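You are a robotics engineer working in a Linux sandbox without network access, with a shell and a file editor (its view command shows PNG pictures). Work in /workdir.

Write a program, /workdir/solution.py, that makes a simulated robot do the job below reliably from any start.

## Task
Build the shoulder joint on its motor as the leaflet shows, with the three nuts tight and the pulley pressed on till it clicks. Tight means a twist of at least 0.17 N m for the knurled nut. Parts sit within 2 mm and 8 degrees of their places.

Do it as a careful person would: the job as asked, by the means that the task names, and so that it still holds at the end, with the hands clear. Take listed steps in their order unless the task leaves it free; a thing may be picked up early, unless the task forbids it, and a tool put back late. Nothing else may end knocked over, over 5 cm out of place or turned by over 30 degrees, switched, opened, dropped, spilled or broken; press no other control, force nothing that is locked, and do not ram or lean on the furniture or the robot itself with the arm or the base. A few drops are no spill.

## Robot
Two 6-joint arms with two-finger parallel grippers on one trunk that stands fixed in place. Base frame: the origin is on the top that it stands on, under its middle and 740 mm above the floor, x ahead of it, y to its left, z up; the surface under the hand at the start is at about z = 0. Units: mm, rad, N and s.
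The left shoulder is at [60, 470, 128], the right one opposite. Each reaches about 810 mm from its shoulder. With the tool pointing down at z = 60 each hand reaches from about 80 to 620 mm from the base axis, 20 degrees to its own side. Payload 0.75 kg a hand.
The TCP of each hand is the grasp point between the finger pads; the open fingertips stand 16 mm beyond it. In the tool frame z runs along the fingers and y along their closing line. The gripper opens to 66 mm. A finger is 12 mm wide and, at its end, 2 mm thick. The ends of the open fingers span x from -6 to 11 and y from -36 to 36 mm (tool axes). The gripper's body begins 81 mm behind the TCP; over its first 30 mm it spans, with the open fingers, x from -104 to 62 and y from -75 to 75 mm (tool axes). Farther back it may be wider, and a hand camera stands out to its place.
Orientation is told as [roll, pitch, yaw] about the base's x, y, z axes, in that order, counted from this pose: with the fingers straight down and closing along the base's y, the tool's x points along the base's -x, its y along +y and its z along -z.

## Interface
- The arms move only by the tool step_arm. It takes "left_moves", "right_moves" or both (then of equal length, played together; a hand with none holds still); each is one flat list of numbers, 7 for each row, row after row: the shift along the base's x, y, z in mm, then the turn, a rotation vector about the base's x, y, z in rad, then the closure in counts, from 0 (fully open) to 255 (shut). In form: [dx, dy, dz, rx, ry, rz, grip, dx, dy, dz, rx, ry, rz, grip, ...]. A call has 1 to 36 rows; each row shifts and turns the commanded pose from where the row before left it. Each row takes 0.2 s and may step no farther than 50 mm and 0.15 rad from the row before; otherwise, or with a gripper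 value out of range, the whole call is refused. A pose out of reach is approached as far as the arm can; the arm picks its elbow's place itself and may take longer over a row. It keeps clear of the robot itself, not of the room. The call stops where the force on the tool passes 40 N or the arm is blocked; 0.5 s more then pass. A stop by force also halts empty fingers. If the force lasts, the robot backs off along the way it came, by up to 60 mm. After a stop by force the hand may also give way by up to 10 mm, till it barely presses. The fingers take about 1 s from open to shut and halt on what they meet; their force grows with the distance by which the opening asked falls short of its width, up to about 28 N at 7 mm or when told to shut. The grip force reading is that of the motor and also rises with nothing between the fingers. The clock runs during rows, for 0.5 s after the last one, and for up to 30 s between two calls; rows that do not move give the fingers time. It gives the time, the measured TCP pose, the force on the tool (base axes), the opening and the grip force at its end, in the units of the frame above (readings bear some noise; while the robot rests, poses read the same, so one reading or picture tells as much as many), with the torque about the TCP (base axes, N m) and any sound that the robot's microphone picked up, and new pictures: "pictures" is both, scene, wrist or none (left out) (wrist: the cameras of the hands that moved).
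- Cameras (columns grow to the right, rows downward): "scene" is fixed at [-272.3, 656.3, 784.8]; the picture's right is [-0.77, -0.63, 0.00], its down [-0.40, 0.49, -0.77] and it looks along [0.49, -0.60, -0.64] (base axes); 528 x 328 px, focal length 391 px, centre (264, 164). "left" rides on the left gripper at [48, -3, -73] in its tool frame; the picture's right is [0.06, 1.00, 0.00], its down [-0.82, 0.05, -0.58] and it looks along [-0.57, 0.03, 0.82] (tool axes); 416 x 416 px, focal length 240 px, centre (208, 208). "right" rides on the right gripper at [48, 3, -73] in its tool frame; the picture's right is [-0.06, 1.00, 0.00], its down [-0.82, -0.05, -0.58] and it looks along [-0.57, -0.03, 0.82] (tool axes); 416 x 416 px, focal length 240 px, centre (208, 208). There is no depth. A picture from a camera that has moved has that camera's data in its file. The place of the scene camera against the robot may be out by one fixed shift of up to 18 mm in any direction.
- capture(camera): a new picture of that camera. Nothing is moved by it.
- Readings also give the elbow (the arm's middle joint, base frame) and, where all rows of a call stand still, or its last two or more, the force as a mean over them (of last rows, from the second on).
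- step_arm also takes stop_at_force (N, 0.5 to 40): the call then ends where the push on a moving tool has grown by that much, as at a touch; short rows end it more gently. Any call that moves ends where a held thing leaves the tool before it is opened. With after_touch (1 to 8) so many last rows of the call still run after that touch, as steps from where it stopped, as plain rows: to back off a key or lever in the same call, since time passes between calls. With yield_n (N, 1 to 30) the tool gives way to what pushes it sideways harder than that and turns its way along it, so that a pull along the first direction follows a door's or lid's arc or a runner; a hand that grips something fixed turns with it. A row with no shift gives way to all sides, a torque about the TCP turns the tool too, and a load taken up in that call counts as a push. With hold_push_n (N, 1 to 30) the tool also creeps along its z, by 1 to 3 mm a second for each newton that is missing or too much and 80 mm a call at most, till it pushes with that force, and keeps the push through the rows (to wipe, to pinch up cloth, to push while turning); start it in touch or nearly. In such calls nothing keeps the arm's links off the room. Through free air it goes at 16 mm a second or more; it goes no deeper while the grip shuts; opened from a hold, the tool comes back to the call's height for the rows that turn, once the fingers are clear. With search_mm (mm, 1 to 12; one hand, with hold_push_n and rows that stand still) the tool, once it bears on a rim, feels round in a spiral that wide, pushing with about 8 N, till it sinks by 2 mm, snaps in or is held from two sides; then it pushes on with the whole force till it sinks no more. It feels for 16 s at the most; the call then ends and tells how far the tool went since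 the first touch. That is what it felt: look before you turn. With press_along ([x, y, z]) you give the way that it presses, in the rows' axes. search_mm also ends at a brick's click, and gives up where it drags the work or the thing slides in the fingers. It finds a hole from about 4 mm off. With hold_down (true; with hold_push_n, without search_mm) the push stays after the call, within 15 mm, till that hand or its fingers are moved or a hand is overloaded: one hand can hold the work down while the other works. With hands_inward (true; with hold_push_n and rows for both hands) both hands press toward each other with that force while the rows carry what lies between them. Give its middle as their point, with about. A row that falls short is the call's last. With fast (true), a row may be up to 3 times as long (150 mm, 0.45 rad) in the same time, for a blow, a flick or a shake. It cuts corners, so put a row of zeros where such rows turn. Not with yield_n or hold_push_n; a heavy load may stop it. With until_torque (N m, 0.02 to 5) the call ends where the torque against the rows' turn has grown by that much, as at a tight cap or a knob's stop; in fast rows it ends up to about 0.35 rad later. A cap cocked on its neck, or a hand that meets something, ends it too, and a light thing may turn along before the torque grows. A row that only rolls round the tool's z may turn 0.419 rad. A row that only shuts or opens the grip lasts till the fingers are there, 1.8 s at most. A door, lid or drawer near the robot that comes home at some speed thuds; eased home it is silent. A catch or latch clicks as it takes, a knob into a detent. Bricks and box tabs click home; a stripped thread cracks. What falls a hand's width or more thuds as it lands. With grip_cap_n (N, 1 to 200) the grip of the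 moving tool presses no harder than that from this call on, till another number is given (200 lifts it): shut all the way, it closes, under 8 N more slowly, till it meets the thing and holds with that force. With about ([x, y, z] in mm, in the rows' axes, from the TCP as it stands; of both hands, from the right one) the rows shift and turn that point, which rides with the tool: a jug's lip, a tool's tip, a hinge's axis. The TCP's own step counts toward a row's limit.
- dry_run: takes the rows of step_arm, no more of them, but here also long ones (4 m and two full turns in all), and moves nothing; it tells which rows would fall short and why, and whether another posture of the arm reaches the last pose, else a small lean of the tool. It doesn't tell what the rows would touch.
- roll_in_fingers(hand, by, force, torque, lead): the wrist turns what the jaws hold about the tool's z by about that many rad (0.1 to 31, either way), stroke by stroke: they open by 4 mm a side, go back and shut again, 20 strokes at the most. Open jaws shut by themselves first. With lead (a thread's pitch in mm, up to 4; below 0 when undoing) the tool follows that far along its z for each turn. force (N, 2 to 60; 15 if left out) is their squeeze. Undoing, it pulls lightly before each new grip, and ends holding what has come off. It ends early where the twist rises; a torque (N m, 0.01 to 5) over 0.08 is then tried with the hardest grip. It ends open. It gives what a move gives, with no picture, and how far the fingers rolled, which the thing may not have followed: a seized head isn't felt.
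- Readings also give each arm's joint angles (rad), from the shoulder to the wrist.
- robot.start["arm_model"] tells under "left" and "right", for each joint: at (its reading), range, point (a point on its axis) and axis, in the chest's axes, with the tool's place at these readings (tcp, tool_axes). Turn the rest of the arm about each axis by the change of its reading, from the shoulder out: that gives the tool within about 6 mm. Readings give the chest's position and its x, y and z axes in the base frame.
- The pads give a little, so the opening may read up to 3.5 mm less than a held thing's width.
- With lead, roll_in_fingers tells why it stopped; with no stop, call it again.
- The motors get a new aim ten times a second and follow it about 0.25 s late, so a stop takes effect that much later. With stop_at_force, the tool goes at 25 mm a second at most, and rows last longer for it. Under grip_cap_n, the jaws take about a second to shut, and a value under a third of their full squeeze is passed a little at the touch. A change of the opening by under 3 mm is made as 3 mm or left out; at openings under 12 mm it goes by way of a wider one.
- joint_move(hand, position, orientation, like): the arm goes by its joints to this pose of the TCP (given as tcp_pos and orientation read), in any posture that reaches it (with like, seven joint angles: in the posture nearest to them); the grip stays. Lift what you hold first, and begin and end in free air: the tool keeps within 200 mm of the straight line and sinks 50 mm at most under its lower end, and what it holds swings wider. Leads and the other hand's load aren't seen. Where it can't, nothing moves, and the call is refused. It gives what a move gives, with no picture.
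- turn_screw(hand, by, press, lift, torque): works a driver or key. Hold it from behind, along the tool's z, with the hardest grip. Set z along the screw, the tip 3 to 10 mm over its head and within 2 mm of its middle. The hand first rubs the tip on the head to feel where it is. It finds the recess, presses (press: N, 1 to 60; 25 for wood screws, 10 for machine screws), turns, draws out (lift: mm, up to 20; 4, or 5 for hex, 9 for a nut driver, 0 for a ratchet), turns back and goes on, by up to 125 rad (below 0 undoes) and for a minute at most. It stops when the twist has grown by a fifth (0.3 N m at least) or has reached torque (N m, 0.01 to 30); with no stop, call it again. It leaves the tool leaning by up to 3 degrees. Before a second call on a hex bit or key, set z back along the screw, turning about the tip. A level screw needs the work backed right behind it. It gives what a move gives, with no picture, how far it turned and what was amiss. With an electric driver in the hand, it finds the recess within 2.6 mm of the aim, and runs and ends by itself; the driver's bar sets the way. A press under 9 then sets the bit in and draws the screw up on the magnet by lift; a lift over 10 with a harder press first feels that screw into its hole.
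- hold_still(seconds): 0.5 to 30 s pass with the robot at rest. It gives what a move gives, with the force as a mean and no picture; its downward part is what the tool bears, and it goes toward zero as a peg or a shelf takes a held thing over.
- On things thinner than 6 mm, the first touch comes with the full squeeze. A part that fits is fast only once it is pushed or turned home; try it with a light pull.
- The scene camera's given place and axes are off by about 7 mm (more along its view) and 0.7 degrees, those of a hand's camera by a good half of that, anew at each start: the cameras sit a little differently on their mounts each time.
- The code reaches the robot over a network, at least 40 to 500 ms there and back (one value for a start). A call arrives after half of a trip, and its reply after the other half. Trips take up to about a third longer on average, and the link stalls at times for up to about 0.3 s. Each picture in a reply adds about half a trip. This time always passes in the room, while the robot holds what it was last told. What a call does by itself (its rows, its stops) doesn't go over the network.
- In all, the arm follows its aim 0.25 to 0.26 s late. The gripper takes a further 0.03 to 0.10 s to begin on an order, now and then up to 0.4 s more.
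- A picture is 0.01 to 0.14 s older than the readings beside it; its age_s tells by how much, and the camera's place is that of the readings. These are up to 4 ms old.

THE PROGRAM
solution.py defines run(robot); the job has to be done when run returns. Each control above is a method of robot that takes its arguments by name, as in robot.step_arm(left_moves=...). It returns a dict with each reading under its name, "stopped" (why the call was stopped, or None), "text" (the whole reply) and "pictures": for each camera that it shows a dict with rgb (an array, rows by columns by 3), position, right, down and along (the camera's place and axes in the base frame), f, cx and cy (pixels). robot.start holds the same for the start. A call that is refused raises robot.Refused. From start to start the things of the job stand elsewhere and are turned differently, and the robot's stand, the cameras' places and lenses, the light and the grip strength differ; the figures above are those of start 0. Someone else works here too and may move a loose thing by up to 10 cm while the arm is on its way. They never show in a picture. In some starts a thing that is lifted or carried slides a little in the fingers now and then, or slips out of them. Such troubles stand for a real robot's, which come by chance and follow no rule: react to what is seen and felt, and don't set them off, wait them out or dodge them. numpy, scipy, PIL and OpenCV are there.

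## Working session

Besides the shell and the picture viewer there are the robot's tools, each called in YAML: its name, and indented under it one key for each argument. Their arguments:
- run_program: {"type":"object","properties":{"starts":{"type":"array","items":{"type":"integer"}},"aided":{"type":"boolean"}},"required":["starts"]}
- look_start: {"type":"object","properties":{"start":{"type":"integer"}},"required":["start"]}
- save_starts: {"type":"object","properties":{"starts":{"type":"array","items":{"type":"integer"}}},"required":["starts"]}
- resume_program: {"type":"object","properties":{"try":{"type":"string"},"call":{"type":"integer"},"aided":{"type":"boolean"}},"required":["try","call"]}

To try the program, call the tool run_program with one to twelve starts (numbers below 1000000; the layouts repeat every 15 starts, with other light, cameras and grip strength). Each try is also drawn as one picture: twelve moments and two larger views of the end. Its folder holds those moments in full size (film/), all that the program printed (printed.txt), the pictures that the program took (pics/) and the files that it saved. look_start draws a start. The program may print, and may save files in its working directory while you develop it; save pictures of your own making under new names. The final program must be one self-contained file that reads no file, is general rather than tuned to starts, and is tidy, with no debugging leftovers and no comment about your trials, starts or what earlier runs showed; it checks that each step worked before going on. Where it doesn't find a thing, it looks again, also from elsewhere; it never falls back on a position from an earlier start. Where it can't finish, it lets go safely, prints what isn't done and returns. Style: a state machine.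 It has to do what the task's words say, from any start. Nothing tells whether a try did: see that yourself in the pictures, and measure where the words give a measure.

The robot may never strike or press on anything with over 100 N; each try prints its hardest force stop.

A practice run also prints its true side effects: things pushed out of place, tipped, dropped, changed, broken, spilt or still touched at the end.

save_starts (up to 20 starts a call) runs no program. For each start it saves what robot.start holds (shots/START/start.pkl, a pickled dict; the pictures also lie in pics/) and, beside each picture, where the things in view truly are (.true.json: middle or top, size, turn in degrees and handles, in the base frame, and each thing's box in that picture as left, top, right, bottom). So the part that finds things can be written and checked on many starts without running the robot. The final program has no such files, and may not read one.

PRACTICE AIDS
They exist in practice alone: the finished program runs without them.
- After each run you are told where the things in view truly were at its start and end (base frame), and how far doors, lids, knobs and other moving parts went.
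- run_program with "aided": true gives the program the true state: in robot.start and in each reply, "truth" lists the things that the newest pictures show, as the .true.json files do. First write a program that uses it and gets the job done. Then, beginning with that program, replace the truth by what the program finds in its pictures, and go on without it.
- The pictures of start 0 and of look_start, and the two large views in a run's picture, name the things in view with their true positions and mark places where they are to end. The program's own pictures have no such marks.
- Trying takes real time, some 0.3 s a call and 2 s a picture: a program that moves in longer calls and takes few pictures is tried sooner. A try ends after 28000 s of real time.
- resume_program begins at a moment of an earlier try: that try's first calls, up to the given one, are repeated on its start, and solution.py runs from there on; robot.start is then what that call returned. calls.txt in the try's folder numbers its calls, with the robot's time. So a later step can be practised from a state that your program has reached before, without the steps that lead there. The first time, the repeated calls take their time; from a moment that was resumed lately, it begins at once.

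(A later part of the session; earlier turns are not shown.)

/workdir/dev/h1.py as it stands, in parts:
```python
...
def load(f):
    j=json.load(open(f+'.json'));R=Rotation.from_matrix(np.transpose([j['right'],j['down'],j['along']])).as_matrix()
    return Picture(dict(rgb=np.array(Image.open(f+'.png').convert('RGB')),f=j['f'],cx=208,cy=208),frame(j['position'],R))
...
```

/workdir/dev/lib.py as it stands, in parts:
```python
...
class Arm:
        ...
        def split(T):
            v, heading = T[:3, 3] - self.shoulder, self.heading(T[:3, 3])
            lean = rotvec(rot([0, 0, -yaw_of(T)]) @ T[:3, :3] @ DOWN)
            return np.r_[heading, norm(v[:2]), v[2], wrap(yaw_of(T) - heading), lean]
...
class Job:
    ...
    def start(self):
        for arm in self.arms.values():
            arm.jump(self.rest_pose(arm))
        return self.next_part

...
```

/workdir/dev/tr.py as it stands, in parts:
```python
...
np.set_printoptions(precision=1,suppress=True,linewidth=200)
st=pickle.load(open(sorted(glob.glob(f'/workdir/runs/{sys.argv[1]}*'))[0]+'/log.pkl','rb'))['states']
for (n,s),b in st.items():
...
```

run_program:
  starts: [1,3,5,6,8,10,12,13,14,0]
  aided: true

```text
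start 1: the program ran to its end; ended at 1496 s after 853 calls; force stops 0; side effects: none; picture: runs/024_start1/film.png
truly, at the start (base frame, mm): shoulder motor middle [175.0, -12.0, 43.0], turned -65.0 degrees; brass roller middle [66.0, 324.0, 19.0], turned -101.0 degrees; brass roller middle [56.0, 275.0, 19.0], turned -101.0 degrees; brass roller middle [46.0, 226.0, 19.0], turned -101.0 degrees; brass roller middle [37.0, 176.0, 19.0], turned -101.0 degrees; brass roller middle [115.0, 314.0, 19.0], turned -101.0 degrees; brass roller middle [105.0, 265.0, 19.0], turned -101.0 degrees; spacer sleeve middle [95.0, 216.0, 23.0], turned -101.0 degrees; spacer sleeve middle [86.0, 167.0, 23.0], turned -101.0 degrees; spacer sleeve middle [164.0, 305.0, 23.0], turned -101.0 degrees; nylon washer middle [135.0, 157.0, 17.0], turned -101.0 degrees; orange cam middle [292.0, 107.0, 5.0], turned -117.0 degrees; orange lobed disc middle [16.0, -144.0, 5.0], turned -103.0 degrees; blue cam middle [294.0, 174.0, 5.0], turned -75.0 degrees; blue lobed disc middle [126.0, -265.0, 5.0], turned -95.0 degrees; output hub middle [5.0, -318.0, 27.0], turned -89.0 degrees
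truly, at the end (base frame, mm): shoulder motor middle [173.0, -1.0, 43.0], turned -66.0 degrees; brass roller middle [187.0, -33.0, 55.0], turned -86.0 degrees; brass roller middle [152.0, -29.0, 55.0], turned -97.0 degrees; brass roller middle [159.0, 32.0, 55.0], turned -83.0 degrees; spacer sleeve middle [115.0, 6.0, 58.0], turned -71.0 degrees; spacer sleeve middle [207.0, 46.0, 58.0], turned -97.0 degrees; spacer sleeve middle [196.0, -54.0, 58.0], turned -113.0 degrees; orange lobed disc middle [172.0, -3.0, 49.0], turned 7.0 degrees; blue lobed disc middle [170.0, 2.0, 60.0], turned 151.0 degrees; output hub middle [172.0, 0.0, 74.0], turned -138.0 degrees; three-armed cover middle [179.0, -13.0, 81.0], turned -66.0 degrees; knurled nut middle [115.0, 6.0, 84.0], turned -93.0 degrees; knurled nut middle [207.0, 46.0, 84.0], turned -60.0 degrees; knurled nut middle [196.0, -54.0, 84.0], turned 131.0 degrees; belt pulley middle [172.0, 0.0, 100.0], turned -83.0 degrees; peg board middle [100.0, 245.0, 11.0], turned -101.0 degrees
The joint is built.
done 20 real 4164

start 3: the program ran to its end; ended at 8 s after 4 calls; force stops 0; side effects: none; picture: runs/024_start3/film.png
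truly, at the start (base frame, mm): shoulder motor middle [142.0, 16.0, 43.0], turned -90.0 degrees; brass roller middle [23.0, 284.0, 19.0], turned -78.0 degrees; brass roller middle [33.0, 235.0, 19.0], turned -78.0 degrees; brass roller middle [44.0, 187.0, 19.0], turned -78.0 degrees; brass roller middle [54.0, 138.0, 19.0], turned -78.0 degrees; brass roller middle [72.0, 295.0, 19.0], turned -78.0 degrees; brass roller middle [82.0, 246.0, 19.0], turned -78.0 degrees; spacer sleeve middle [92.0, 197.0, 23.0], turned -78.0 degrees; spacer sleeve middle [103.0, 148.0, 23.0], turned -78.0 degrees; spacer sleeve middle [120.0, 305.0, 23.0], turned -78.0 degrees; nylon washer middle [152.0, 159.0, 17.0], turned -78.0 degrees; orange cam middle [288.0, -2.0, 5.0], turned -99.0 degrees; orange lobed disc middle [109.0, -137.0, 5.0], turned -116.0 degrees; blue cam middle [309.0, 53.0, 5.0], turned -88.0 degrees; blue lobed disc middle [128.0, -287.0, 5.0], turned -100.0 degrees; output hub middle [1.0, -218.0, 27.0], turned -88.0 degrees
truly, at the end (base frame, mm): shoulder motor middle [142.0, 16.0, 43.0], turned -90.0 degrees; brass roller middle [23.0, 284.0, 19.0], turned -78.0 degrees; brass roller middle [33.0, 235.0, 19.0], turned -78.0 degrees; brass roller middle [44.0, 187.0, 19.0], turned -78.0 degrees; brass roller middle [54.0, 138.0, 19.0], turned -78.0 degrees; brass roller middle [72.0, 295.0, 19.0], turned -78.0 degrees; brass roller middle [82.0, 246.0, 19.0], turned -78.0 degrees; spacer sleeve middle [92.0, 197.0, 23.0], turned -78.0 degrees; spacer sleeve middle [103.0, 148.0, 23.0], turned -78.0 degrees; spacer sleeve middle [120.0, 305.0, 23.0], turned -78.0 degrees; nylon washer middle [152.0, 159.0, 17.0], turned -78.0 degrees; orange cam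 middle [288.0, -2.0, 5.0], turned -99.0 degrees; orange lobed disc middle [109.0, -137.0, 5.0], turned -116.0 degrees; blue cam middle [309.0, 53.0, 5.0], turned -88.0 degrees; blue lobed disc middle [128.0, -287.0, 5.0], turned -100.0 degrees; output hub middle [1.0, -218.0, 27.0], turned -88.0 degrees
next_part: the left arm stopped short (stopped in row 1 (left hand): the arm was blocked; the commanded pose is now the measured one)
recover: a pose is out of reach
recover: a pose is out of reach
recover: a pose is out of reach
recover: a pose is out of reach
recover: a pose is out of reach
recover: a pose is out of reach
finish: the left arm stopped short (out of reach)
Not done: orange cam, roller, roller, roller, roller, roller, roller, orange disc, washer, blue cam, blue disc, hub, sleeve, sleeve, sleeve, cover, nut, nut, nut, pulley
done 0 real 9

start 5: the program ran to its end; ended at 1521 s after 700 calls; force stops 0; side effects: none; picture: runs/024_start5/film.png
truly, at the start (base frame, mm): shoulder motor middle [171.0, 4.0, 43.0], turned -87.0 degrees; brass roller middle [76.0, 287.0, 19.0], turned -95.0 degrees; brass roller middle [72.0, 238.0, 19.0], turned -95.0 degrees; brass roller middle [68.0, 188.0, 19.0], turned -95.0 degrees; brass roller middle [64.0, 138.0, 19.0], turned -95.0 degrees; brass roller middle [126.0, 283.0, 19.0], turned -95.0 degrees; brass roller middle [122.0, 233.0, 19.0], turned -95.0 degrees; spacer sleeve middle [118.0, 183.0, 23.0], turned -95.0 degrees; spacer sleeve middle [114.0, 134.0, 23.0], turned -95.0 degrees; nylon washer middle [163.0, 129.0, 17.0], turned -95.0 degrees; orange cam middle [354.0, 37.0, 5.0], turned -106.0 degrees; orange lobed disc middle [56.0, -183.0, 5.0], turned -98.0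 degrees; blue cam middle [353.0, 115.0, 5.0], turned -118.0 degrees; blue lobed disc middle [64.0, -274.0, 5.0], turned -73.0 degrees; output hub middle [193.0, -386.0, 27.0], turned -92.0 degrees; three-armed cover middle [255.0, -186.0, 9.0], turned -65.0 degrees
truly, at the end (base frame, mm): shoulder motor middle [172.0, 8.0, 43.0], turned -84.0 degrees; brass roller middle [168.0, 43.0, 55.0], turned -73.0 degrees; spacer sleeve middle [219.0, 41.0, 58.0], turned -66.0 degrees; spacer sleeve middle [119.0, 31.0, 58.0], turned -77.0 degrees; blue lobed disc middle [171.0, 11.0, 60.0], turned 134.0 degrees; output hub middle [172.0, 7.0, 74.0], turned -11.0 degrees; three-armed cover middle [174.0, -7.0, 81.0], turned -85.0 degrees; knurled nut middle [219.0, 41.0, 84.0], turned -160.0 degrees; knurled nut middle [177.0, -50.0, 84.0], turned 154.0 degrees; knurled nut middle [278.0, 267.0, 7.0], turned -36.0 degrees; belt pulley middle [341.0, -313.0, 8.0], turned -74.0 degrees; peg board middle [120.0, 210.0, 11.0], turned -95.0 degrees; parts bin middle [525.0, 410.0, 63.0], turned -87.0 degrees; filament spool middle [535.0, -480.0, 31.0], turned -71.0 degrees; leaflet middle [539.0, 75.0, 133.0], turned -91.0 degrees
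take: the left arm stopped short (stopped in row 7 (left hand): the held thing left the tool; the commanded pose is now the measured one)
approach: the nut is not where it was seen
take: the nut is not where it was seen
EXC Overtime()
done 18 real 4503

start 6: the program ran to its end; ended at 1214 s after 738 calls; force stops 0; side effects: joint nut1 is still touched; picture: runs/024_start6/film.png
truly, at the start (base frame, mm): shoulder motor middle [179.0, -15.0, 43.0], turned -76.0 degrees; brass roller middle [7.0, 260.0, 19.0], turned -77.0 degrees; brass roller middle [29.0, 162.0, 19.0], turned -77.0 degrees; brass roller middle [56.0, 271.0, 19.0], turned -77.0 degrees; brass roller middle [67.0, 222.0, 19.0], turned -77.0 degrees; spacer sleeve middle [78.0, 173.0, 23.0], turned -77.0 degrees; spacer sleeve middle [89.0, 124.0, 23.0], turned -77.0 degrees; spacer sleeve middle [105.0, 282.0, 23.0], turned -77.0 degrees; nylon washer middle [138.0, 136.0, 17.0], turned -77.0 degrees; orange cam middle [344.0, 10.0, 5.0], turned -65.0 degrees; orange lobed disc middle [41.0, -139.0, 5.0], turned -111.0 degrees; blue cam middle [224.0, 106.0, 5.0], turned -123.0 degrees; blue lobed disc middle [112.0, -285.0, 5.0], turned -101.0 degrees; output hub middle [-11.0, -250.0, 27.0], turned -75.0 degrees; three-armed cover middle [259.0, -190.0, 9.0], turned -70.0 degrees; knurled nut middle [215.0, 245.0, 7.0], turned -88.0 degrees
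truly, at the end (base frame, mm): shoulder motor middle [186.0, -5.0, 43.0], turned -63.0 degrees; brass roller middle [221.0, -6.0, 55.0], turned -52.0 degrees; brass roller middle [170.0, 27.0, 55.0], turned -47.0 degrees; output hub middle [186.0, -5.0, 74.0], turned -62.0 degrees; three-armed cover middle [193.0, -18.0, 81.0], turned -63.0 degrees; knurled nut middle [212.0, -56.0, 84.0], turned -138.0 degrees; knurled nut middle [218.0, 44.0, 85.0], turned -111.0 degrees; knurled nut middle [137.0, 370.0, 7.0], turned -58.0 degrees; belt pulley middle [195.0, -321.0, 8.0], turned -55.0 degrees; peg board middle [73.0, 200.0, 11.0], turned -77.0 degrees; leaflet middle [496.0, 54.0, 133.0], turned -88.0 degrees; filament spool middle [535.0, -480.0, 31.0], turned -71.0 degrees
catch_thread: the thread has not taken the nut
EXC Overtime()
done 17 real 4506

start 8: the program ran to its end; ended at 611 s after 197 calls; force stops 0; side effects: none; picture: runs/024_start8/film.png
truly, at the start (base frame, mm): shoulder motor middle [179.0, 50.0, 43.0], turned -77.0 degrees; brass roller middle [-11.0, 329.0, 19.0], turned -84.0 degrees; brass roller middle [-6.0, 280.0, 19.0], turned -84.0 degrees; brass roller middle [-1.0, 230.0, 19.0], turned -84.0 degrees; brass roller middle [4.0, 180.0, 19.0], turned -84.0 degrees; brass roller middle [39.0, 334.0, 19.0], turned -84.0 degrees; brass roller middle [44.0, 285.0, 19.0], turned -84.0 degrees; spacer sleeve middle [49.0, 235.0, 23.0], turned -84.0 degrees; spacer sleeve middle [54.0, 185.0, 23.0], turned -84.0 degrees; spacer sleeve middle [89.0, 339.0, 23.0], turned -84.0 degrees; nylon washer middle [103.0, 190.0, 17.0], turned -84.0 degrees; orange cam middle [229.0, 187.0, 5.0], turned -106.0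 degrees; orange lobed disc middle [36.0, -116.0, 5.0], turned -87.0 degrees; blue cam middle [295.0, 253.0, 5.0], turned -83.0 degrees; blue lobed disc middle [95.0, -254.0, 5.0], turned -91.0 degrees; output hub middle [166.0, -343.0, 27.0], turned -71.0 degrees
truly, at the end (base frame, mm): shoulder motor middle [179.0, 50.0, 43.0], turned -77.0 degrees; brass roller middle [-8.0, 334.0, 19.0], turned -85.0 degrees; brass roller middle [213.0, 40.0, 55.0], turned -41.0 degrees; spacer sleeve middle [50.0, 238.0, 23.0], turned -85.0 degrees; spacer sleeve middle [54.0, 188.0, 23.0], turned -85.0 degrees; spacer sleeve middle [92.0, 342.0, 23.0], turned -85.0 degrees; nylon washer middle [104.0, 193.0, 17.0], turned -85.0 degrees; orange lobed disc middle [36.0, -116.0, 5.0], turned -87.0 degrees; blue cam middle [295.0, 253.0, 5.0], turned -83.0 degrees; blue lobed disc middle [95.0, -254.0, 5.0], turned -91.0 degrees; output hub middle [166.0, -343.0, 27.0], turned -71.0 degrees; three-armed cover middle [241.0, -116.0, 9.0], turned -80.0 degrees; knurled nut middle [170.0, 184.0, 7.0], turned -119.0 degrees; knurled nut middle [172.0, 375.0, 7.0], turned -61.0 degrees; knurled nut middle [236.0, 303.0, 7.0], turned -127.0 degrees; belt pulley middle [278.0, -282.0, 8.0], turned -79.0 degrees
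survey: no roller was found
survey: no roller was found
survey: no roller was found
survey: no roller was found
survey: no roller was found
survey: no roller was found
survey: no roller was found
Not done: roller, orange disc, washer, blue cam, blue disc, hub, sleeve, sleeve, sleeve, cover, nut, nut, nut, pulley
done 6 real 903

start 10: the program ran to its end; ended at 773 s after 402 calls; force stops 0; side effects: none; picture: runs/024_start10/film.png
truly, at the start (base frame, mm): shoulder motor middle [147.0, -1.0, 43.0], turned -101.0 degrees; brass roller middle [90.0, 332.0, 19.0], turned -117.0 degrees; brass roller middle [68.0, 287.0, 19.0], turned -117.0 degrees; brass roller middle [45.0, 243.0, 19.0], turned -117.0 degrees; brass roller middle [23.0, 198.0, 19.0], turned -117.0 degrees; brass roller middle [135.0, 310.0, 19.0], turned -117.0 degrees; brass roller middle [112.0, 265.0, 19.0], turned -117.0 degrees; spacer sleeve middle [90.0, 220.0, 23.0], turned -117.0 degrees; spacer sleeve middle [67.0, 175.0, 23.0], turned -117.0 degrees; spacer sleeve middle [179.0, 287.0, 23.0], turned -117.0 degrees; nylon washer middle [112.0, 153.0, 17.0], turned -117.0 degrees; orange cam middle [298.0, 6.0, 5.0], turned -122.0 degrees; orange lobed disc middle [94.0, -197.0, 5.0], turned -121.0 degrees; blue cam middle [280.0, 98.0, 5.0], turned -71.0 degrees; blue lobed disc middle [0.0, -137.0, 5.0], turned -68.0 degrees; output hub middle [101.0, -335.0, 27.0], turned -115.0 degrees
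truly, at the end (base frame, mm): shoulder motor middle [147.0, -1.0, 43.0], turned -101.0 degrees; brass roller middle [154.0, 33.0, 55.0], turned -120.0 degrees; brass roller middle [174.0, -24.0, 55.0], turned -113.0 degrees; brass roller middle [141.0, -36.0, 55.0], turned -120.0 degrees; brass roller middle [181.0, 11.0, 55.0], turned -148.0 degrees; brass roller middle [114.0, -13.0, 55.0], turned -95.0 degrees; brass roller middle [121.0, 22.0, 55.0], turned -110.0 degrees; spacer sleeve middle [89.0, 223.0, 23.0], turned -116.0 degrees; spacer sleeve middle [67.0, 178.0, 23.0], turned -116.0 degrees; spacer sleeve middle [179.0, 290.0, 23.0], turned -117.0 degrees; nylon washer middle [112.0, 156.0, 17.0], turned -116.0 degrees; orange cam middle [147.0, -4.0, 49.0], turned -99.0 degrees; orange lobed disc middle [96.0, -197.0, 5.0], turned -122.0 degrees; blue cam middle [280.0, 98.0, 5.0], turned -71.0 degrees; blue lobed disc middle [0.0, -137.0, 5.0], turned -68.0 degrees; output hub middle [101.0, -335.0, 27.0], turned -115.0 degrees
insert: the orange disc does not go on
insert: the orange disc does not go on
insert: the orange disc does not go on
insert: the orange disc does not go on
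insert: the orange disc does not go on
insert: the orange disc does not go on
insert: the orange disc does not go on
Not done: orange disc, washer, blue cam, blue disc, hub, sleeve, sleeve, sleeve, cover, nut, nut, nut, pulley
done 7 real 1451

start 12: the program ran to its end; ended at 528 s after 202 calls; force stops 0; side effects: none; picture: runs/024_start12/film.png
truly, at the start (base frame, mm): shoulder motor middle [218.0, 32.0, 43.0], turned -74.0 degrees; brass roller middle [7.0, 320.0, 19.0], turned -86.0 degrees; brass roller middle [11.0, 270.0, 19.0], turned -86.0 degrees; brass roller middle [14.0, 220.0, 19.0], turned -86.0 degrees; brass roller middle [18.0, 170.0, 19.0], turned -86.0 degrees; brass roller middle [57.0, 324.0, 19.0], turned -86.0 degrees; brass roller middle [61.0, 274.0, 19.0], turned -86.0 degrees; spacer sleeve middle [64.0, 224.0, 23.0], turned -86.0 degrees; spacer sleeve middle [68.0, 174.0, 23.0], turned -86.0 degrees; spacer sleeve middle [107.0, 327.0, 23.0], turned -86.0 degrees; nylon washer middle [118.0, 178.0, 17.0], turned -86.0 degrees; orange cam middle [287.0, 193.0, 5.0], turned -70.0 degrees; orange lobed disc middle [77.0, -81.0, 5.0], turned -82.0 degrees; blue lobed disc middle [14.0, -194.0, 5.0], turned -85.0 degrees; output hub middle [113.0, -317.0, 27.0], turned -110.0 degrees; three-armed cover middle [226.0, -148.0, 9.0], turned -65.0 degrees
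truly, at the end (base frame, mm): shoulder motor middle [218.0, 32.0, 43.0], turned -74.0 degrees; brass roller middle [9.0, 329.0, 19.0], turned -87.0 degrees; brass roller middle [228.0, -2.0, 55.0], turned -61.0 degrees; brass roller middle [242.0, 57.0, 55.0], turned -90.0 degrees; brass roller middle [252.0, 24.0, 55.0], turned -81.0 degrees; brass roller middle [184.0, 40.0, 55.0], turned -41.0 degrees; brass roller middle [208.0, 65.0, 55.0], turned -71.0 degrees; spacer sleeve middle [65.0, 232.0, 23.0], turned -87.0 degrees; spacer sleeve middle [68.0, 182.0, 23.0], turned -87.0 degrees; spacer sleeve middle [109.0, 335.0, 23.0], turned -87.0 degrees; nylon washer middle [118.0, 185.0, 17.0], turned -87.0 degrees; orange cam middle [219.0, 29.0, 49.0], turned -73.0 degrees; orange lobed disc middle [77.0, -81.0, 5.0], turned -82.0 degrees; blue lobed disc middle [14.0, -194.0, 5.0], turned -85.0 degrees; output hub middle [113.0, -317.0, 27.0], turned -110.0 degrees; three-armed cover middle [226.0, -148.0, 9.0], turned -65.0 degrees
survey: no roller was found
survey: no roller was found
survey: no roller was found
survey: no roller was found
survey: no roller was found
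survey: no roller was found
survey: no roller was found
Not done: roller, orange disc, washer, blue cam, blue disc, hub, sleeve, sleeve, sleeve, cover, nut, nut, nut, pulley
done 6 real 813

start 13: the program ran to its end; ended at 1151 s after 677 calls; force stops 0; side effects: none; picture: runs/024_start13/film.png
truly, at the start (base frame, mm): shoulder motor middle [217.0, -7.0, 43.0], turned -111.0 degrees; brass roller middle [72.0, 310.0, 19.0], turned -95.0 degrees; brass roller middle [67.0, 260.0, 19.0], turned -95.0 degrees; brass roller middle [62.0, 211.0, 19.0], turned -95.0 degrees; brass roller middle [57.0, 161.0, 19.0], turned -95.0 degrees; brass roller middle [121.0, 305.0, 19.0], turned -95.0 degrees; brass roller middle [117.0, 256.0, 19.0], turned -95.0 degrees; spacer sleeve middle [112.0, 206.0, 23.0], turned -95.0 degrees; spacer sleeve middle [107.0, 156.0, 23.0], turned -95.0 degrees; spacer sleeve middle [171.0, 301.0, 23.0], turned -95.0 degrees; nylon washer middle [157.0, 151.0, 17.0], turned -95.0 degrees; orange cam middle [233.0, 109.0, 5.0], turned -94.0 degrees; orange lobed disc middle [73.0, -168.0, 5.0], turned -85.0 degrees; blue cam middle [232.0, 179.0, 5.0], turned -95.0 degrees; blue lobed disc middle [64.0, -292.0, 5.0], turned -62.0 degrees; output hub middle [229.0, -385.0, 27.0], turned -108.0 degrees
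truly, at the end (base frame, mm): shoulder motor middle [218.0, -6.0, 43.0], turned -110.0 degrees; brass roller middle [205.0, -39.0, 55.0], turned -92.0 degrees; brass roller middle [252.0, 0.0, 55.0], turned 3.0 degrees; brass roller middle [240.0, -32.0, 55.0], turned -71.0 degrees; brass roller middle [230.0, 28.0, 55.0], turned -62.0 degrees; brass roller middle [183.0, -12.0, 55.0], turned -110.0 degrees; spacer sleeve middle [181.0, 39.0, 59.0], turned -86.0 degrees; spacer sleeve middle [275.0, 4.0, 59.0], turned -116.0 degrees; orange lobed disc middle [216.0, -6.0, 48.0], turned -37.0 degrees; blue lobed disc middle [220.0, -4.0, 60.0], turned -37.0 degrees; output hub middle [218.0, -5.0, 74.0], turned -37.0 degrees; three-armed cover middle [232.0, -3.0, 81.0], turned 10.0 degrees; knurled nut middle [312.0, 215.0, 7.0], turned -79.0 degrees; knurled nut middle [275.0, 4.0, 85.0], turned 143.0 degrees; knurled nut middle [198.0, -60.0, 84.0], turned -115.0 degrees; belt pulley middle [144.0, -236.0, 8.0], turned -94.0 degrees
regrip: the fingers missed the nut
inspect: the nut is not home
EXC Overtime()
done 17 real 4501

start 14: the program ran to its end; ended at 1304 s after 647 calls; force stops 0; side effects: joint nut2 is still touched; picture: runs/024_start14/film.png
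truly, at the start (base frame, mm): shoulder motor middle [175.0, -20.0, 43.0], turned -98.0 degrees; brass roller middle [53.0, 280.0, 19.0], turned -105.0 degrees; brass roller middle [41.0, 232.0, 19.0], turned -105.0 degrees; brass roller middle [28.0, 184.0, 19.0], turned -105.0 degrees; brass roller middle [15.0, 135.0, 19.0], turned -105.0 degrees; brass roller middle [102.0, 268.0, 19.0], turned -105.0 degrees; brass roller middle [89.0, 219.0, 19.0], turned -105.0 degrees; spacer sleeve middle [76.0, 171.0, 23.0], turned -105.0 degrees; spacer sleeve middle [64.0, 123.0, 23.0], turned -105.0 degrees; spacer sleeve middle [150.0, 255.0, 23.0], turned -105.0 degrees; nylon washer middle [112.0, 110.0, 17.0], turned -105.0 degrees; orange cam middle [253.0, 131.0, 5.0], turned -121.0 degrees; orange lobed disc middle [19.0, -134.0, 5.0], turned -67.0 degrees; blue cam middle [305.0, 126.0, 5.0], turned -83.0 degrees; blue lobed disc middle [97.0, -275.0, 5.0], turned -33.0 degrees; output hub middle [8.0, -324.0, 27.0], turned -97.0 degrees
truly, at the end (base frame, mm): shoulder motor middle [172.0, -18.0, 43.0], turned -101.0 degrees; brass roller middle [198.0, -41.0, 55.0], turned 56.0 degrees; brass roller middle [138.0, -29.0, 55.0], turned -133.0 degrees; brass roller middle [179.0, 17.0, 55.0], turned -94.0 degrees; spacer sleeve middle [128.0, 20.0, 59.0], turned -99.0 degrees; spacer sleeve middle [227.0, 1.0, 59.0], turned 151.0 degrees; spacer sleeve middle [160.0, -74.0, 58.0], turned -117.0 degrees; orange lobed disc middle [172.0, -18.0, 49.0], turned -101.0 degrees; blue lobed disc middle [170.0, -16.0, 60.0], turned -173.0 degrees; output hub middle [172.0, -17.0, 74.0], turned -101.0 degrees; three-armed cover middle [169.0, -32.0, 81.0], turned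 -101.0 degrees; knurled nut middle [328.0, 193.0, 7.0], turned -68.0 degrees; knurled nut middle [160.0, -74.0, 84.0], turned -138.0 degrees; knurled nut middle [227.0, 1.0, 86.0], turned 16.0 degrees; belt pulley middle [210.0, -321.0, 8.0], turned -119.0 degrees; leaflet middle [486.0, 41.0, 133.0], turned -91.0 degrees
EXC Overtime()
done 17 real 4533

start 0: the program ran to its end; ended at 1246 s after 715 calls; force stops 0; side effects: joint nut0 is still touched; picture: runs/024_start0/film.png
truly, at the start (base frame, mm): shoulder motor middle [174.0, -16.0, 43.0], turned -85.0 degrees; brass roller middle [-9.0, 258.0, 19.0], turned -76.0 degrees; brass roller middle [4.0, 210.0, 19.0], turned -76.0 degrees; brass roller middle [16.0, 162.0, 19.0], turned -76.0 degrees; brass roller middle [29.0, 113.0, 19.0], turned -76.0 degrees; brass roller middle [40.0, 271.0, 19.0], turned -76.0 degrees; brass roller middle [52.0, 222.0, 19.0], turned -76.0 degrees; spacer sleeve middle [65.0, 174.0, 23.0], turned -76.0 degrees; spacer sleeve middle [77.0, 126.0, 23.0], turned -76.0 degrees; spacer sleeve middle [88.0, 283.0, 23.0], turned -76.0 degrees; nylon washer middle [126.0, 138.0, 17.0], turned -76.0 degrees; orange cam middle [286.0, 122.0, 5.0], turned -99.0 degrees; orange lobed disc middle [89.0, -174.0, 5.0], turned -96.0 degrees; blue cam middle [188.0, 218.0, 5.0], turned -83.0 degrees; blue lobed disc middle [174.0, -147.0, 5.0], turned -102.0 degrees; output hub middle [-11.0, -253.0, 27.0], turned -86.0 degrees
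truly, at the end (base frame, mm): shoulder motor middle [175.0, -12.0, 43.0], turned -83.0 degrees; brass roller middle [178.0, -47.0, 55.0], turned -29.0 degrees; brass roller middle [171.0, 22.0, 55.0], turned -70.0 degrees; brass roller middle [146.0, -33.0, 55.0], turned -72.0 degrees; brass roller middle [143.0, 1.0, 55.0], turned -37.0 degrees; spacer sleeve middle [181.0, -70.0, 58.0], turned -62.0 degrees; spacer sleeve middle [221.0, 22.0, 58.0], turned -43.0 degrees; spacer sleeve middle [122.0, 11.0, 58.0], turned -61.0 degrees; orange lobed disc middle [176.0, -14.0, 48.0], turned -155.0 degrees; blue lobed disc middle [173.0, -9.0, 60.0], turned 133.0 degrees; output hub middle [175.0, -13.0, 74.0], turned -82.0 degrees; three-armed cover middle [177.0, -27.0, 81.0], turned -84.0 degrees; knurled nut middle [121.0, 11.0, 89.0], turned 10.0 degrees; knurled nut middle [221.0, 22.0, 84.0], turned -101.0 degrees; belt pulley middle [143.0, -298.0, 8.0], turned -86.0 degrees; peg board middle [59.0, 203.0, 11.0], turned -76.0 degrees
EXC Overtime()
done 18 real 4525
```

```bash
cd /workdir/dev; cut -c1-250 ../runs/024_start3/trace.txt | head -30; cat ../runs/024_start3/calls.txt | cut -c1-300; python3 - <<'E'
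import pickle
d=pickle.load(open('/workdir/runs/024_start3/log.pkl','rb'))
for l in d['log'][:3]: print(l['name'],l['args']); print(l['reply']['text'])
E
```

```text
0 START orange cam t=0
2 NEXT_PART orange cam t=4.3
    3 step_arm says: stopped in row 1 (left hand): the arm was blocked; the commanded pose is now the measured one
  3 TROUBLE why=the left arm stopped short (stopped in row 1 (left hand): the arm was blocked; the commanded pose is now the measured one)
3 RECOVER orange cam t=6.3
  3 TROUBLE why=a pose is out of reach
3 RECOVER orange cam t=6.3
  3 TROUBLE why=a pose is out of reach
3 RECOVER orange cam t=6.3
  3 TROUBLE why=a pose is out of reach
3 RECOVER orange cam t=6.3
  3 TROUBLE why=a pose is out of reach
3 RECOVER orange cam t=6.3
  3 TROUBLE why=a pose is out of reach
3 RECOVER orange cam t=6.3
  3 TROUBLE why=a pose is out of reach
3 GIVE_UP orange cam t=6.3
3 FINISH orange cam t=6.3
    4 step_arm says: left hand out of reach, approached as far as the arm can: row 2 (row 2: joint 3, 5 at its end (1 is at the shoulder); short by 10.0 mm and 0.0 rad)
  4 TROUBLE why=the left arm stopped short (out of reach)
4 REPORT orange cam t=7.8
1 2.8 s joint_move
2 4.3 s joint_move
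3 6.3 s step_arm
4 7.8 s step_arm
joint_move {'hand': 'left', 'position': [250.0, 300.0, 220.0], 'orientation': [0.0, 0.0, -0.73], 'like': [0.729745314513165, -0.3429051039899933, 0.0, 1.9498217220698713, -7.138149927019329e-05, 1.535513641400174, -0.0009223197298446221]}
t: 2.8
left_tcp_pos: [425.0, 123.9, 281.7]
left_orientation: [-0.009, -0.068, -0.684]
left_ft_force: [-6.1, 4.3, -7.9]
left_ft_torque: [0.08, 0.06, 0.1]
left_finger_gap: 66.0
left_gripper_force: 0.1
left_joint angles: [0.757, 0.838, 0.0, 0.021, 0.003, 2.217, 0.075]
left_elbow: [251.1, 289.9, 285.0]
right_tcp_pos: [371.9, -306.3, 228.0]
right_orientation: [-0.007, 0.018, 0.004]
right_ft_force: [-1.3, 0.3, -0.1]
right_ft_torque: [-0.07, -0.01, -0.04]
right_finger_gap: 66.0
right_gripper_force: 0.0
right_joint angles: [0.482, -0.012, 0.0, 1.587, 0.002, 1.587, 0.478]
right_elbow: [109.0, -444.1, 429.0]
chest position: [0.0, -0.2, 128.0]
chest axes: [[1.0, 0.0, 0.0], [0.0, 1.0, 0.0], [0.0, 0.0, 1.0]]
joint_move {'hand': 'right', 'position': [250.0, -300.0, 220.0], 'orientation': [0.0, 0.0, 0.73], 'like': [0.7300496660772705, -0.3429431961154292, 0.0, 1.9500420520038855, 9.555142862240316e-05, 1.5352528025033085, -0.0008034596852026022]}
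t: 4.3
left_tcp_pos: [425.1, 124.0, 281.7]
left_orientation: [-0.009, -0.068, -0.683]
left_ft_force: [-5.9, 4.9, -7.4]
left_ft_torque: [0.09, 0.09, 0.12]
left_finger_gap: 66.0
left_gripper_force: 0.1
left_joint angles: [0.757, 0.836, 0.0, 0.021, 0.003, 2.217, 0.075]
left_elbow: [251.1, 289.9, 285.0]
right_tcp_pos: [251.6, -300.0, 216.4]
right_orientation: [0.0, 0.016, 0.719]
right_ft_force: [4.6, 3.7, 3.8]
right_ft_torque: [-0.05, 0.04, -0.07]
right_finger_gap: 66.0
right_gripper_force: 0.0
right_joint angles: [0.726, -0.328, 0.0, 1.95, 0.0, 1.538, 0.005]
right_elbow: [29.9, -497.0, 431.2]
chest position: [0.0, -0.2, 128.0]
chest axes: [[1.0, 0.0, 0.0], [0.0, 1.0, 0.0], [0.0, 0.0, 1.0]]
step_arm {'left_moves': [0.0, 0.0, 0.0, 0.0, 0.0, 0.0, 194.23076923076923]}
t: 6.3
left_tcp_pos: [425.3, 124.2, 281.7]
left_orientation: [-0.007, -0.068, -0.683]
left_ft_force: [-3.6, 2.6, -3.4]
left_mean force: [-5.39, 4.32, -7.17]
left_ft_torque: [0.02, 0.1, -0.01]
left_finger_gap: 15.3
left_gripper_force: 0.0
left_joint angles: [0.757, 0.836, 0.0, 0.023, 0.003, 2.217, 0.075]
left_elbow: [251.1, 289.9, 285.0]
right_tcp_pos: [251.2, -300.1, 215.9]
right_orientation: [0.0, 0.014, 0.721]
right_ft_force: [1.0, 1.7, 1.8]
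right_mean force: [4.53, 3.8, 2.99]
right_ft_torque: [-0.03, 0.09, -0.01]
right_finger_gap: 66.0
right_gripper_force: 0.1
right_joint angles: [0.726, -0.328, 0.0, 1.951, 0.0, 1.534, 0.005]
right_elbow: [29.9, -497.0, 431.2]
left joints allow a turn about the tool's z of: [0.0, 0.0]
chest position: [0.0, -0.2, 128.0]
chest axes: [[1.0, 0.0, 0.0], [0.0, 1.0, 0.0], [0.0, 0.0, 1.0]]
stops so far: 1
stopped in row 1 (left hand): the arm was blocked; the commanded pose is now the measured one
```

```bash
cd /workdir/dev; for s in 8 12; do grep -n "stock\|TROUBLE" ../runs/024_start$s/trace.txt | cut -c1-520 | head -5; done
```

```text
4:  19 stock items=[('washer', 97, 188, 0.97), ('orange cam', 222, 184, 0.94), ('roller', -2, 180, 0.92), ('roller', -6, 229, 0.92), ('roller', -11, 280, 0.92), ('roller', 33, 334, 0.91), ('roller', 37, 284, 0.91), ('nut', 162, 181, 0.9), ('sleeve', 42, 234, 0.9), ('nut', 229, 300, 0.89), ('blue cam', 289, 250, 0.89), ('nut', 166, 372, 0.87), ('sleeve', 83, 338, 0.84), ('sleeve', 47, 184, 0.84)]
174:  148 stock items=[('washer', 97, 191, 0.96), ('nut', 230, 300, 0.9), ('nut', 162, 181, 0.9), ('sleeve', 43, 237, 0.87), ('blue cam', 288, 249, 0.87), ('nut', 167, 372, 0.85), ('sleeve', 86, 341, 0.84), ('sleeve', 47, 187, 0.78)]
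175:  148 TROUBLE why=no roller was found
180:  156 stock items=[('sleeve', 47, 188, 0.93), ('blue cam', 289, 250, 0.93), ('sleeve', 43, 238, 0.92), ('washer', 96, 191, 0.92), ('nut', 230, 300, 0.9), ('nut', 167, 372, 0.89), ('nut', 161, 182, 0.88), ('orange disc', 26, -118, 0.87), ('cover', 228, -105, 0.85)]
181:  156 TROUBLE why=no roller was found
4:  19 stock items=[('washer', 114, 176, 0.97), ('nut', 230, 371, 0.95), ('blue cam', 208, 208, 0.94), ('roller', 7, 268, 0.91), ('roller', 14, 169, 0.91), ('nut', 222, 276, 0.9), ('roller', 10, 218, 0.9), ('orange cam', 283, 189, 0.89), ('sleeve', 64, 171, 0.89), ('roller', 57, 272, 0.87), ('roller', 53, 321, 0.87), ('sleeve', 60, 221, 0.86), ('nut', 282, 339, 0.83), ('sleeve', 103, 325, 0.77)]
174:  153 stock items=[('washer', 114, 183, 0.96), ('nut', 230, 371, 0.95), ('blue cam', 208, 209, 0.95), ('nut', 222, 276, 0.9), ('sleeve', 64, 180, 0.89), ('sleeve', 62, 230, 0.85), ('nut', 282, 340, 0.83), ('sleeve', 106, 333, 0.77)]
175:  153 TROUBLE why=no roller was found
180:  161 stock items=[('washer', 114, 183, 0.94), ('blue cam', 208, 210, 0.93), ('sleeve', 62, 229, 0.92), ('orange disc', 72, -83, 0.91), ('sleeve', 65, 179, 0.9), ('nut', 282, 340, 0.88), ('sleeve', 106, 332, 0.85), ('nut', 223, 276, 0.85), ('nut', 230, 372, 0.84)]
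181:  161 TROUBLE why=no roller was found
```

```bash
cd /workdir/dev; awk '/orange disc/{f=1} f' ../runs/024_start10/trace.txt | grep -v stock | cut -c1-200 | head -110
```

```text
195 NEXT_PART orange disc t=355.8
208 SURVEY orange disc t=391.5
213 CHOOSE orange disc t=415.1
213 PLAN_GRIP orange disc t=415.1
  214 choose kind=orange disc cost=143.46 at=[96.47 -198.62 -0.11] roll=-0.09 lean=0.00
214 APPROACH orange disc t=415.1
  215 refit score=0.91 cnt=493 d=[-1.06 -0.72 0.09 0.01 0.03 0.00] z=-0.02 paint=True
215 TAKE orange disc t=422.3
  217 refit score=0.88 cnt=483 d=[-0.27 -0.09 -0.11 0.02 0.05 -0.08] z=-0.13 paint=True
  220 take gap=56.20 force=23.60 off=[0.30 0.08 -0.20]
  221 held score=0.80 cnt=451 d=[-0.22 0.32 -0.07 0.15 0.12 -0.10] gap=56.20
221 CARRY orange disc t=430.9
  222 held score=0.77 cnt=451 d=[-0.01 -0.02 -0.03 0.03 0.05 -0.08] gap=56.20
  222 motor score=0.70 cnt=758 d=[-0.06 -0.16 -0.27 0.15 -0.00 -0.00]
222 ALIGN orange disc t=435.7
  223 held score=0.79 cnt=451 d=[-0.00 0.09 0.18 0.19 0.00 0.04] gap=56.20
  223 motor score=0.65 cnt=893 d=[0.07 0.13 0.02 0.20 0.04 0.02]
  224 hover off=[0.02 0.30 2.47]
224 INSERT orange disc t=438.5
  225 sink off=[-1.97 0.11 2.20] z=24.50 Fz=2.80
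  226 sink off=[-0.51 0.28 -0.14] z=22.16 Fz=1.90
  227 rock off=[0.89 -1.10 4.22] z=21.02 Fz=-1.80
  228 rock off=[-1.90 -0.78 3.85] z=20.65 Fz=2.50
  229 rock off=[0.89 -1.28 3.92] z=20.72 Fz=-3.00
  230 rock off=[-2.16 -1.00 3.85] z=20.65 Fz=4.00
  231 rock off=[0.99 -1.14 3.91] z=20.71 Fz=-3.60
  232 rock off=[-1.81 -1.24 3.85] z=20.65 Fz=1.80
  233 rock off=[0.96 -1.07 4.01] z=20.81 Fz=-3.20
  234 rock off=[-2.27 -0.84 3.75] z=20.55 Fz=3.00
  235 rock off=[0.95 -1.29 3.81] z=20.61 Fz=-2.90
  236 rock off=[-2.55 -1.00 3.65] z=20.45 Fz=4.80
  237 rock off=[0.22 -1.34 3.61] z=20.41 Fz=-0.20
  238 rock off=[-2.81 -1.30 3.86] z=20.66 Fz=4.20
  239 rock off=[0.78 -1.11 3.80] z=20.60 Fz=-2.80
  240 rock off=[-2.66 -0.91 3.55] z=20.35 Fz=5.20
  240 TROUBLE why=the orange disc does not go on
240 RECOVER orange disc t=469.5
241 RESUME orange disc t=471.5
241 CARRY orange disc t=471.5
  242 held score=0.77 cnt=451 d=[0.01 -0.04 -0.14 0.33 -0.05 -0.16] gap=56.20
  242 motor score=0.67 cnt=756 d=[-0.03 -0.28 -0.50 0.09 0.09 0.06]
242 ALIGN orange disc t=473.1
  243 held score=0.80 cnt=451 d=[-0.00 0.06 0.12 0.13 0.02 0.04] gap=56.20
  243 motor score=0.62 cnt=901 d=[0.16 -0.02 -0.15 0.18 0.04 -0.04]
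  244 hover off=[-0.09 0.20 2.73]
244 INSERT orange disc t=476.0
  245 sink off=[-1.92 0.02 0.64] z=22.94 Fz=2.20
  246 rock off=[0.77 -1.10 4.98] z=21.78 Fz=-5.00
  247 rock off=[-3.95 -0.18 4.04] z=20.84 Fz=4.90
  248 rock off=[0.73 -1.13 3.87] z=20.67 Fz=-1.90
  249 rock off=[-2.26 -0.62 3.91] z=20.71 Fz=4.20
  250 rock off=[0.73 -1.02 4.06] z=20.86 Fz=-3.00
  251 rock off=[-2.13 -0.53 3.90] z=20.70 Fz=3.80
  252 rock off=[0.80 -1.17 3.86] z=20.66 Fz=-2.10
  253 rock off=[-2.00 -0.86 3.79] z=20.59 Fz=3.10
  254 rock off=[0.57 -1.26 4.06] z=20.86 Fz=-4.40
  255 rock off=[-2.82 -0.56 3.80] z=20.60 Fz=4.40
  256 rock off=[0.76 -1.10 3.65] z=20.45 Fz=-3.20
  257 rock off=[-3.80 0.20 3.80] z=20.60 Fz=4.30
  258 rock off=[0.74 -0.70 3.74] z=20.54 Fz=-1.80
  259 rock off=[-2.16 -0.60 3.57] z=20.37 Fz=2.30
  259 TROUBLE why=the orange disc does not go on
259 RECOVER orange disc t=505.4
260 RESUME orange disc t=507.4
260 CARRY orange disc t=507.4
  261 held score=0.75 cnt=451 d=[0.02 -0.01 -0.10 0.85 -0.15 -0.10] gap=56.20
  261 motor score=0.67 cnt=752 d=[-0.05 -0.31 -0.35 0.11 0.07 0.01]
261 ALIGN orange disc t=509.1
  262 held score=0.79 cnt=451 d=[-0.01 0.10 0.14 0.12 0.01 0.08] gap=56.20
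  262 motor score=0.61 cnt=898 d=[-0.08 -0.09 0.03 0.17 0.08 0.01]
  266 hover off=[0.38 0.31 2.10]
266 INSERT orange disc t=514.9
  267 sink off=[-1.41 -0.39 0.81] z=23.11 Fz=1.70
  268 sink off=[-0.09 0.07 -1.53] z=20.77 Fz=0.70
  269 rock off=[0.99 -0.73 3.13] z=19.93 Fz=-3.50
  270 rock off=[-2.01 1.01 1.35] z=18.15 Fz=1.20
  271 rock off=[0.84 -0.87 1.42] z=18.22 Fz=-2.80
  272 rock off=[-1.34 0.75 -0.27] z=16.53 Fz=2.30
  273 down off=[-0.21 -0.35 4.77] z=11.07 Fz=-1.50
  274 rock off=[0.47 -0.83 4.46] z=10.76 Fz=-4.70
  275 rock off=[-1.24 0.20 2.76] z=9.06 Fz=2.60
  276 rock off=[0.71 -0.66 2.74] z=9.04 Fz=-4.70
  277 rock off=[-1.44 -0.14 2.45] z=8.75 Fz=6.10
  278 rock off=[0.71 -0.47 2.54] z=8.84 Fz=-2.90
  279 rock off=[-1.14 -0.45 2.35] z=8.65 Fz=5.80
  280 rock off=[0.75 -0.62 2.54] z=8.84 Fz=-4.10
  281 rock off=[-1.55 0.11 2.25] z=8.55 Fz=6.60
  282 rock off=[0.78 -0.57 2.53] z=8.83 Fz=-2.50
  283 rock off=[-1.38 -0.14 2.34] z=8.64 Fz=5.60
  284 rock off=[0.77 -0.35 2.62] z=8.92 Fz=-4.10
  285 rock off=[-1.29 0.12 2.43] z=8.73 Fz=5.90
  286 rock off=[0.68 -0.32 2.72] z=9.02 Fz=-4.00
  287 rock off=[-1.01 -0.25 2.33] z=8.63 Fz=5.00
  287 TROUBLE why=the orange disc does not go on
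287 RECOVER orange disc t=555.5
288 RESUME orange disc t=557.5
288 CARRY orange disc t=557.5
  289 held score=0.75 cnt=450 d=[0.02 -0.05 -0.10 0.06 -0.01 -0.13] gap=56.20
  289 motor score=0.66 cnt=759 d=[-0.04 -0.18 -0.35 0.09 0.02 0.04]
289 ALIGN orange disc t=558.9
  290 held score=0.79 cnt=450 d=[-0.00 0.08 0.13 0.07 0.01 0.03] gap=56.20
  290 motor score=0.61 cnt=896 d=[0.03 -0.06 -0.46 0.15 0.05 0.02]
  293 hover off=[-0.08 0.30 2.76]
293 INSERT orange disc t=563.7
  294 sink off=[-2.03 0.51 1.06] z=23.36 Fz=2.00
  295 sink off=[-2.03 -0.59 0.86] z=23.16 Fz=2.20
  296 rock off=[1.66 -2.09 0.31] z=22.61 Fz=-3.10
  297 rock off=[0.79 -1.25 5.10] z=21.90 Fz=-2.40
  298 rock off=[-3.07 0.08 4.43] z=21.23 Fz=4.40
  299 rock off=[0.80 -1.34 4.48] z=21.28 Fz=-5.20
```

```bash
cd /workdir/dev; python3 - <<'E'
import pickle,numpy as np
np.set_printoptions(precision=2,suppress=True,linewidth=200)
for k in range(15):
    s=pickle.load(open(f'/workdir/shots/{k}/start.pkl','rb'))
    print(k,*[(np.array(s[h+'_tcp_pos']).round(),np.array(s[h+'_joint angles'])) for h in ('left','right')])
s=pickle.load(open(f'/workdir/shots/3/start.pkl','rb'));print(s['arm_model']['left']);print(s['left_orientation'])
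E
```

```text
0 (array([395., 470., 202.]), array([ 0.  , -0.07,  0.  ,  1.73, -0.  ,  1.49,  0.  ])) (array([ 276., -354.,  356.]), array([ 0.5 , -0.28,  0.  ,  1.43,  0.  ,  2.01,  0.49]))
1 (array([394., 471., 202.]), array([-0.  , -0.07,  0.  ,  1.74,  0.  ,  1.49, -0.01])) (array([ 311., -280.,  324.]), array([ 0.65, -0.09,  0.  ,  1.35, -0.  ,  1.9 ,  0.64]))
2 (array([287.,  27., 225.]), array([1.1 , 0.57, 0.  , 0.74, 0.  , 1.85, 1.09])) (array([ 309., -282.,  258.]), array([ 0.65, -0.14,  0.  ,  1.63,  0.  ,  1.67,  0.64]))
3 (array([353.,  31., 207.]), array([0.98, 0.9 , 0.  , 0.19, 0.  , 2.1 , 0.98])) (array([ 372., -307.,  228.]), array([ 0.48, -0.01,  0.  ,  1.59, -0.  ,  1.59,  0.48]))
4 (array([287.,  19., 226.]), array([1.1 , 0.62, 0.  , 0.66, 0.  , 1.89, 1.09])) (array([ 320., -269.,  288.]), array([ 0.66, -0.07,  0.  ,  1.45,  0.  ,  1.78,  0.65]))
5 (array([287.,  20., 226.]), array([1.1 , 0.61, 0.  , 0.67, 0.  , 1.89, 1.09])) (array([ 360., -269.,  228.]), array([ 0.59,  0.02,  0.  ,  1.55, -0.  ,  1.6 ,  0.58]))
6 (array([287.,  12., 225.]), array([1.11, 0.66, 0.  , 0.58, 0.  , 1.93, 1.1 ])) (array([ 330., -430.,  259.]), array([ 0.15, -0.27,  0.  ,  1.76, -0.  ,  1.67,  0.15]))
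7 (array([280.,  70., 270.]), array([1.07, 0.41, 0.  , 0.85, 0.  , 1.9 , 1.06])) (array([ 407., -307.,  228.]), array([0.44, 0.09, 0.  , 1.45, 0.  , 1.61, 0.44]))
8 (array([318., 155., 227.]), array([0.89, 0.18, 0.  , 1.35, 0.  , 1.64, 0.88])) (array([ 323., -139.,  227.]), array([0.9 , 0.24, 0.  , 1.27, 0.  , 1.66, 0.89]))
9 (array([288.,   5., 226.]), array([1.11, 0.74, 0.  , 0.43, 0.  , 1.99, 1.11])) (array([ 414., -421.,  252.]), array([ 0.14,  0.01,  0.  ,  1.48, -0.  ,  1.67,  0.14]))
10 (array([287.,  24., 226.]), array([1.1 , 0.59, 0.  , 0.71, 0.  , 1.87, 1.09])) (array([ 348., -322.,  292.]), array([ 0.47, -0.09,  0.  ,  1.46,  0.  ,  1.79,  0.47]))
11 (array([320., 147., 226.]), array([0.89, 0.2 , 0.  , 1.31, 0.  , 1.65, 0.88])) (array([ 322., -143.,  227.]), array([0.9 , 0.22, 0.  , 1.29, 0.  , 1.66, 0.89]))
12 (array([338., 101., 226.]), array([0.93, 0.39, 0.  , 1.03, 0.  , 1.74, 0.92])) (array([ 299., -188.,  253.]), array([0.87, 0.05, 0.  , 1.43, 0.  , 1.68, 0.86]))
13 (array([348.,  60., 226.]), array([0.96, 0.59, 0.  , 0.7 , 0.  , 1.87, 0.95])) (array([ 333., -253.,  284.]), array([ 0.67, -0.01,  0.  ,  1.39,  0.  ,  1.78,  0.67]))
14 (array([395., 471., 202.]), array([-0.  , -0.07,  0.  ,  1.73,  0.  ,  1.49, -0.01])) (array([ 300., -292.,  341.]), array([ 0.64, -0.12,  0.  ,  1.33, -0.  ,  1.96,  0.64]))
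{'at': [0.98175, 0.89937, 0.0, 0.19076, 0.00175, 2.10068, 0.97512], 'range': [[-3.05433, 3.05433], [-1.81514, 1.22173], [0.0, 0.0], [0.03491, 3.10669], [-3.05433, 3.05433], [-1.8326, 2.19911], [-3.05433, 3.05433]], 'point': [[60.0, 470.0, -48.0], [60.0, 470.0, 0.0], [60.0, 470.0, 0.0], [211.1, 243.9, 140.0], [309.6, 96.4, 232.5], [358.8, 22.7, 278.7], [355.8, 26.9, 174.1]], 'axis': [[0.0, 0.0, -1.0], [0.8315, 0.5555, 0.0], [0.0, 0.0, 0.0], [0.8315, 0.5555, 0.0], [-0.4926, 0.7373, -0.4624], [0.832, 0.5548, -0.0016], [0.0286, -0.04, 0.9988]], 'slides': [False, False, False, False, False, False, False], 'tcp': [353.2, 30.7, 79.2], 'tool_axes': [[-0.9996, 0.0063, 0.0281], [0.0074, 0.9992, 0.0398], [-0.0278, 0.04, -0.9988]]}
[0.04, 0.028, -0.007]
```

```bash
cd /workdir/dev; cat > sm.py <<'E'
"""sm.py RUN : time per part and troubles"""
import sys,glob,re,collections
for d in sorted(glob.glob(f'/workdir/runs/{sys.argv[1]}*')):
    L=open(d+'/trace.txt').read().split('\n');print('==',d.split('/')[-1]);out=[];t0=0;n0=0
    for l in L:
        m=re.match(r'(\d+) TICK_OFF (.*) t=([\d.]+)',l)
        if m: out.append('%s %d/%d'%(m[2].replace('orange ','o').replace('blue ','b')[:5],float(m[3])-t0,int(m[1])-n0));t0=float(m[3]);n0=int(m[1])
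    print(' | '.join(out))
    for l in L:
        if 'TROUBLE' in l or 'MOVED' in l or 'says' in l or ' INSPECT' in l: print('  ',l.strip()[:150])
E
for s in 0 1 5 6 13 14; do python3 sm.py 024_start$s | awk -v s=$s '/^==/{p=($2=="024_start" s)} p'; done
```

```text
== 024_start0
ocam 100/44 | rolle 39/20 | rolle 43/27 | rolle 46/25 | rolle 39/23 | rolle 36/23 | rolle 35/19 | odisc 116/49 | washe 45/29 | bcam 34/20 | bdisc 51/29 | hub 55/28 | sleev 46/26 | sleev 50/33 | sleev 42/26 | cover 42/26 | nut 182/114 | nut 173/114
   637 MOTOR MOVED
== 024_start1
ocam 99/44 | rolle 34/19 | rolle 37/21 | rolle 37/22 | rolle 38/22 | rolle 35/20 | rolle 43/26 | odisc 137/59 | washe 38/19 | bcam 34/19 | bdisc 53/26 | hub 56/24 | sleev 54/34 | sleev 36/22 | sleev 67/30 | cover 51/30 | nut 189/127 | nut 173/109 | nut 215/146 | pulle 58/33
   541 MOTOR MOVED
   598 MOTOR MOVED
   619 MOTOR MOVED
   636 MOTOR MOVED
   733 MOTOR MOVED
   819 MOTOR MOVED
   847 step_arm says: heard: snap
   851 INSPECT pulley t=1489.5
== 024_start5
ocam 118/44 | rolle 39/19 | rolle 50/26 | rolle 41/20 | rolle 43/22 | rolle 51/26 | rolle 51/25 | odisc 139/50 | washe 58/29 | bcam 45/21 | bdisc 61/26 | hub 61/27 | sleev 60/30 | sleev 49/24 | sleev 53/26 | cover 63/33 | nut 196/103 | nut 239/126
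   309 dry_run says: right hand would fall short: row 9, 10 (row 9: the arm would meet the robot's body; short by 14.0 mm and 0.017 rad; no clear posture
   310 dry_run says: right hand would fall short: row 11 (row 11: the arm would meet the robot's body; short by 26.0 mm and 0.0 rad; no clear posture rea
   560 step_arm says: stopped in row 7 (left hand): the held thing left the tool; the commanded pose is now the measured one
   560 TROUBLE why=the left arm stopped short (stopped in row 7 (left hand): the held thing left the tool; the commanded pose is now the measured one)
   597 MOTOR MOVED
   623 MOTOR MOVED
   684 TROUBLE why=the nut is not where it was seen
   694 TROUBLE why=the nut is not where it was seen
== 024_start6
ocam 105/48 | rolle 40/24 | rolle 39/23 | rolle 34/20 | rolle 35/23 | rolle 47/32 | rolle 48/30 | odisc 121/54 | washe 37/22 | bcam 54/35 | bdisc 48/28 | hub 57/30 | sleev 42/26 | sleev 41/27 | sleev 39/26 | cover 47/29 | nut 222/161
   500 TROUBLE why=the thread has not taken the nut
   548 MOTOR MOVED
   573 MOTOR MOVED
   592 MOTOR MOVED
   600 MOTOR MOVED
   716 MOTOR MOVED
== 024_start13
ocam 90/37 | rolle 41/26 | rolle 37/24 | rolle 42/28 | rolle 43/26 | rolle 35/21 | rolle 30/18 | odisc 98/39 | washe 41/24 | bcam 38/22 | bdisc 50/26 | hub 55/33 | sleev 40/22 | sleev 43/28 | sleev 49/34 | cover 40/23 | nut 213/142
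   292 dry_run says: right hand would fall short: row 9, 10 (row 9: the arm would meet the robot's body; short by 24.0 mm and 0.035 rad; no clear posture
   293 dry_run says: right hand would fall short: row 11 (row 11: the arm would meet the robot's body; short by 14.0 mm and 0.0 rad; no clear posture rea
   502 TROUBLE why=the fingers missed the nut
   505 INSPECT nut t=894.8
   506 TROUBLE why=the nut is not home
== 024_start14
ocam 109/45 | rolle 44/23 | rolle 56/26 | rolle 57/32 | rolle 38/20 | rolle 34/17 | rolle 41/22 | odisc 163/65 | washe 42/20 | bcam 43/23 | bdisc 58/26 | hub 69/28 | sleev 76/41 | sleev 52/26 | sleev 38/20 | cover 39/20 | nut 198/116
   486 MOTOR MOVED
   516 MOTOR MOVED
```

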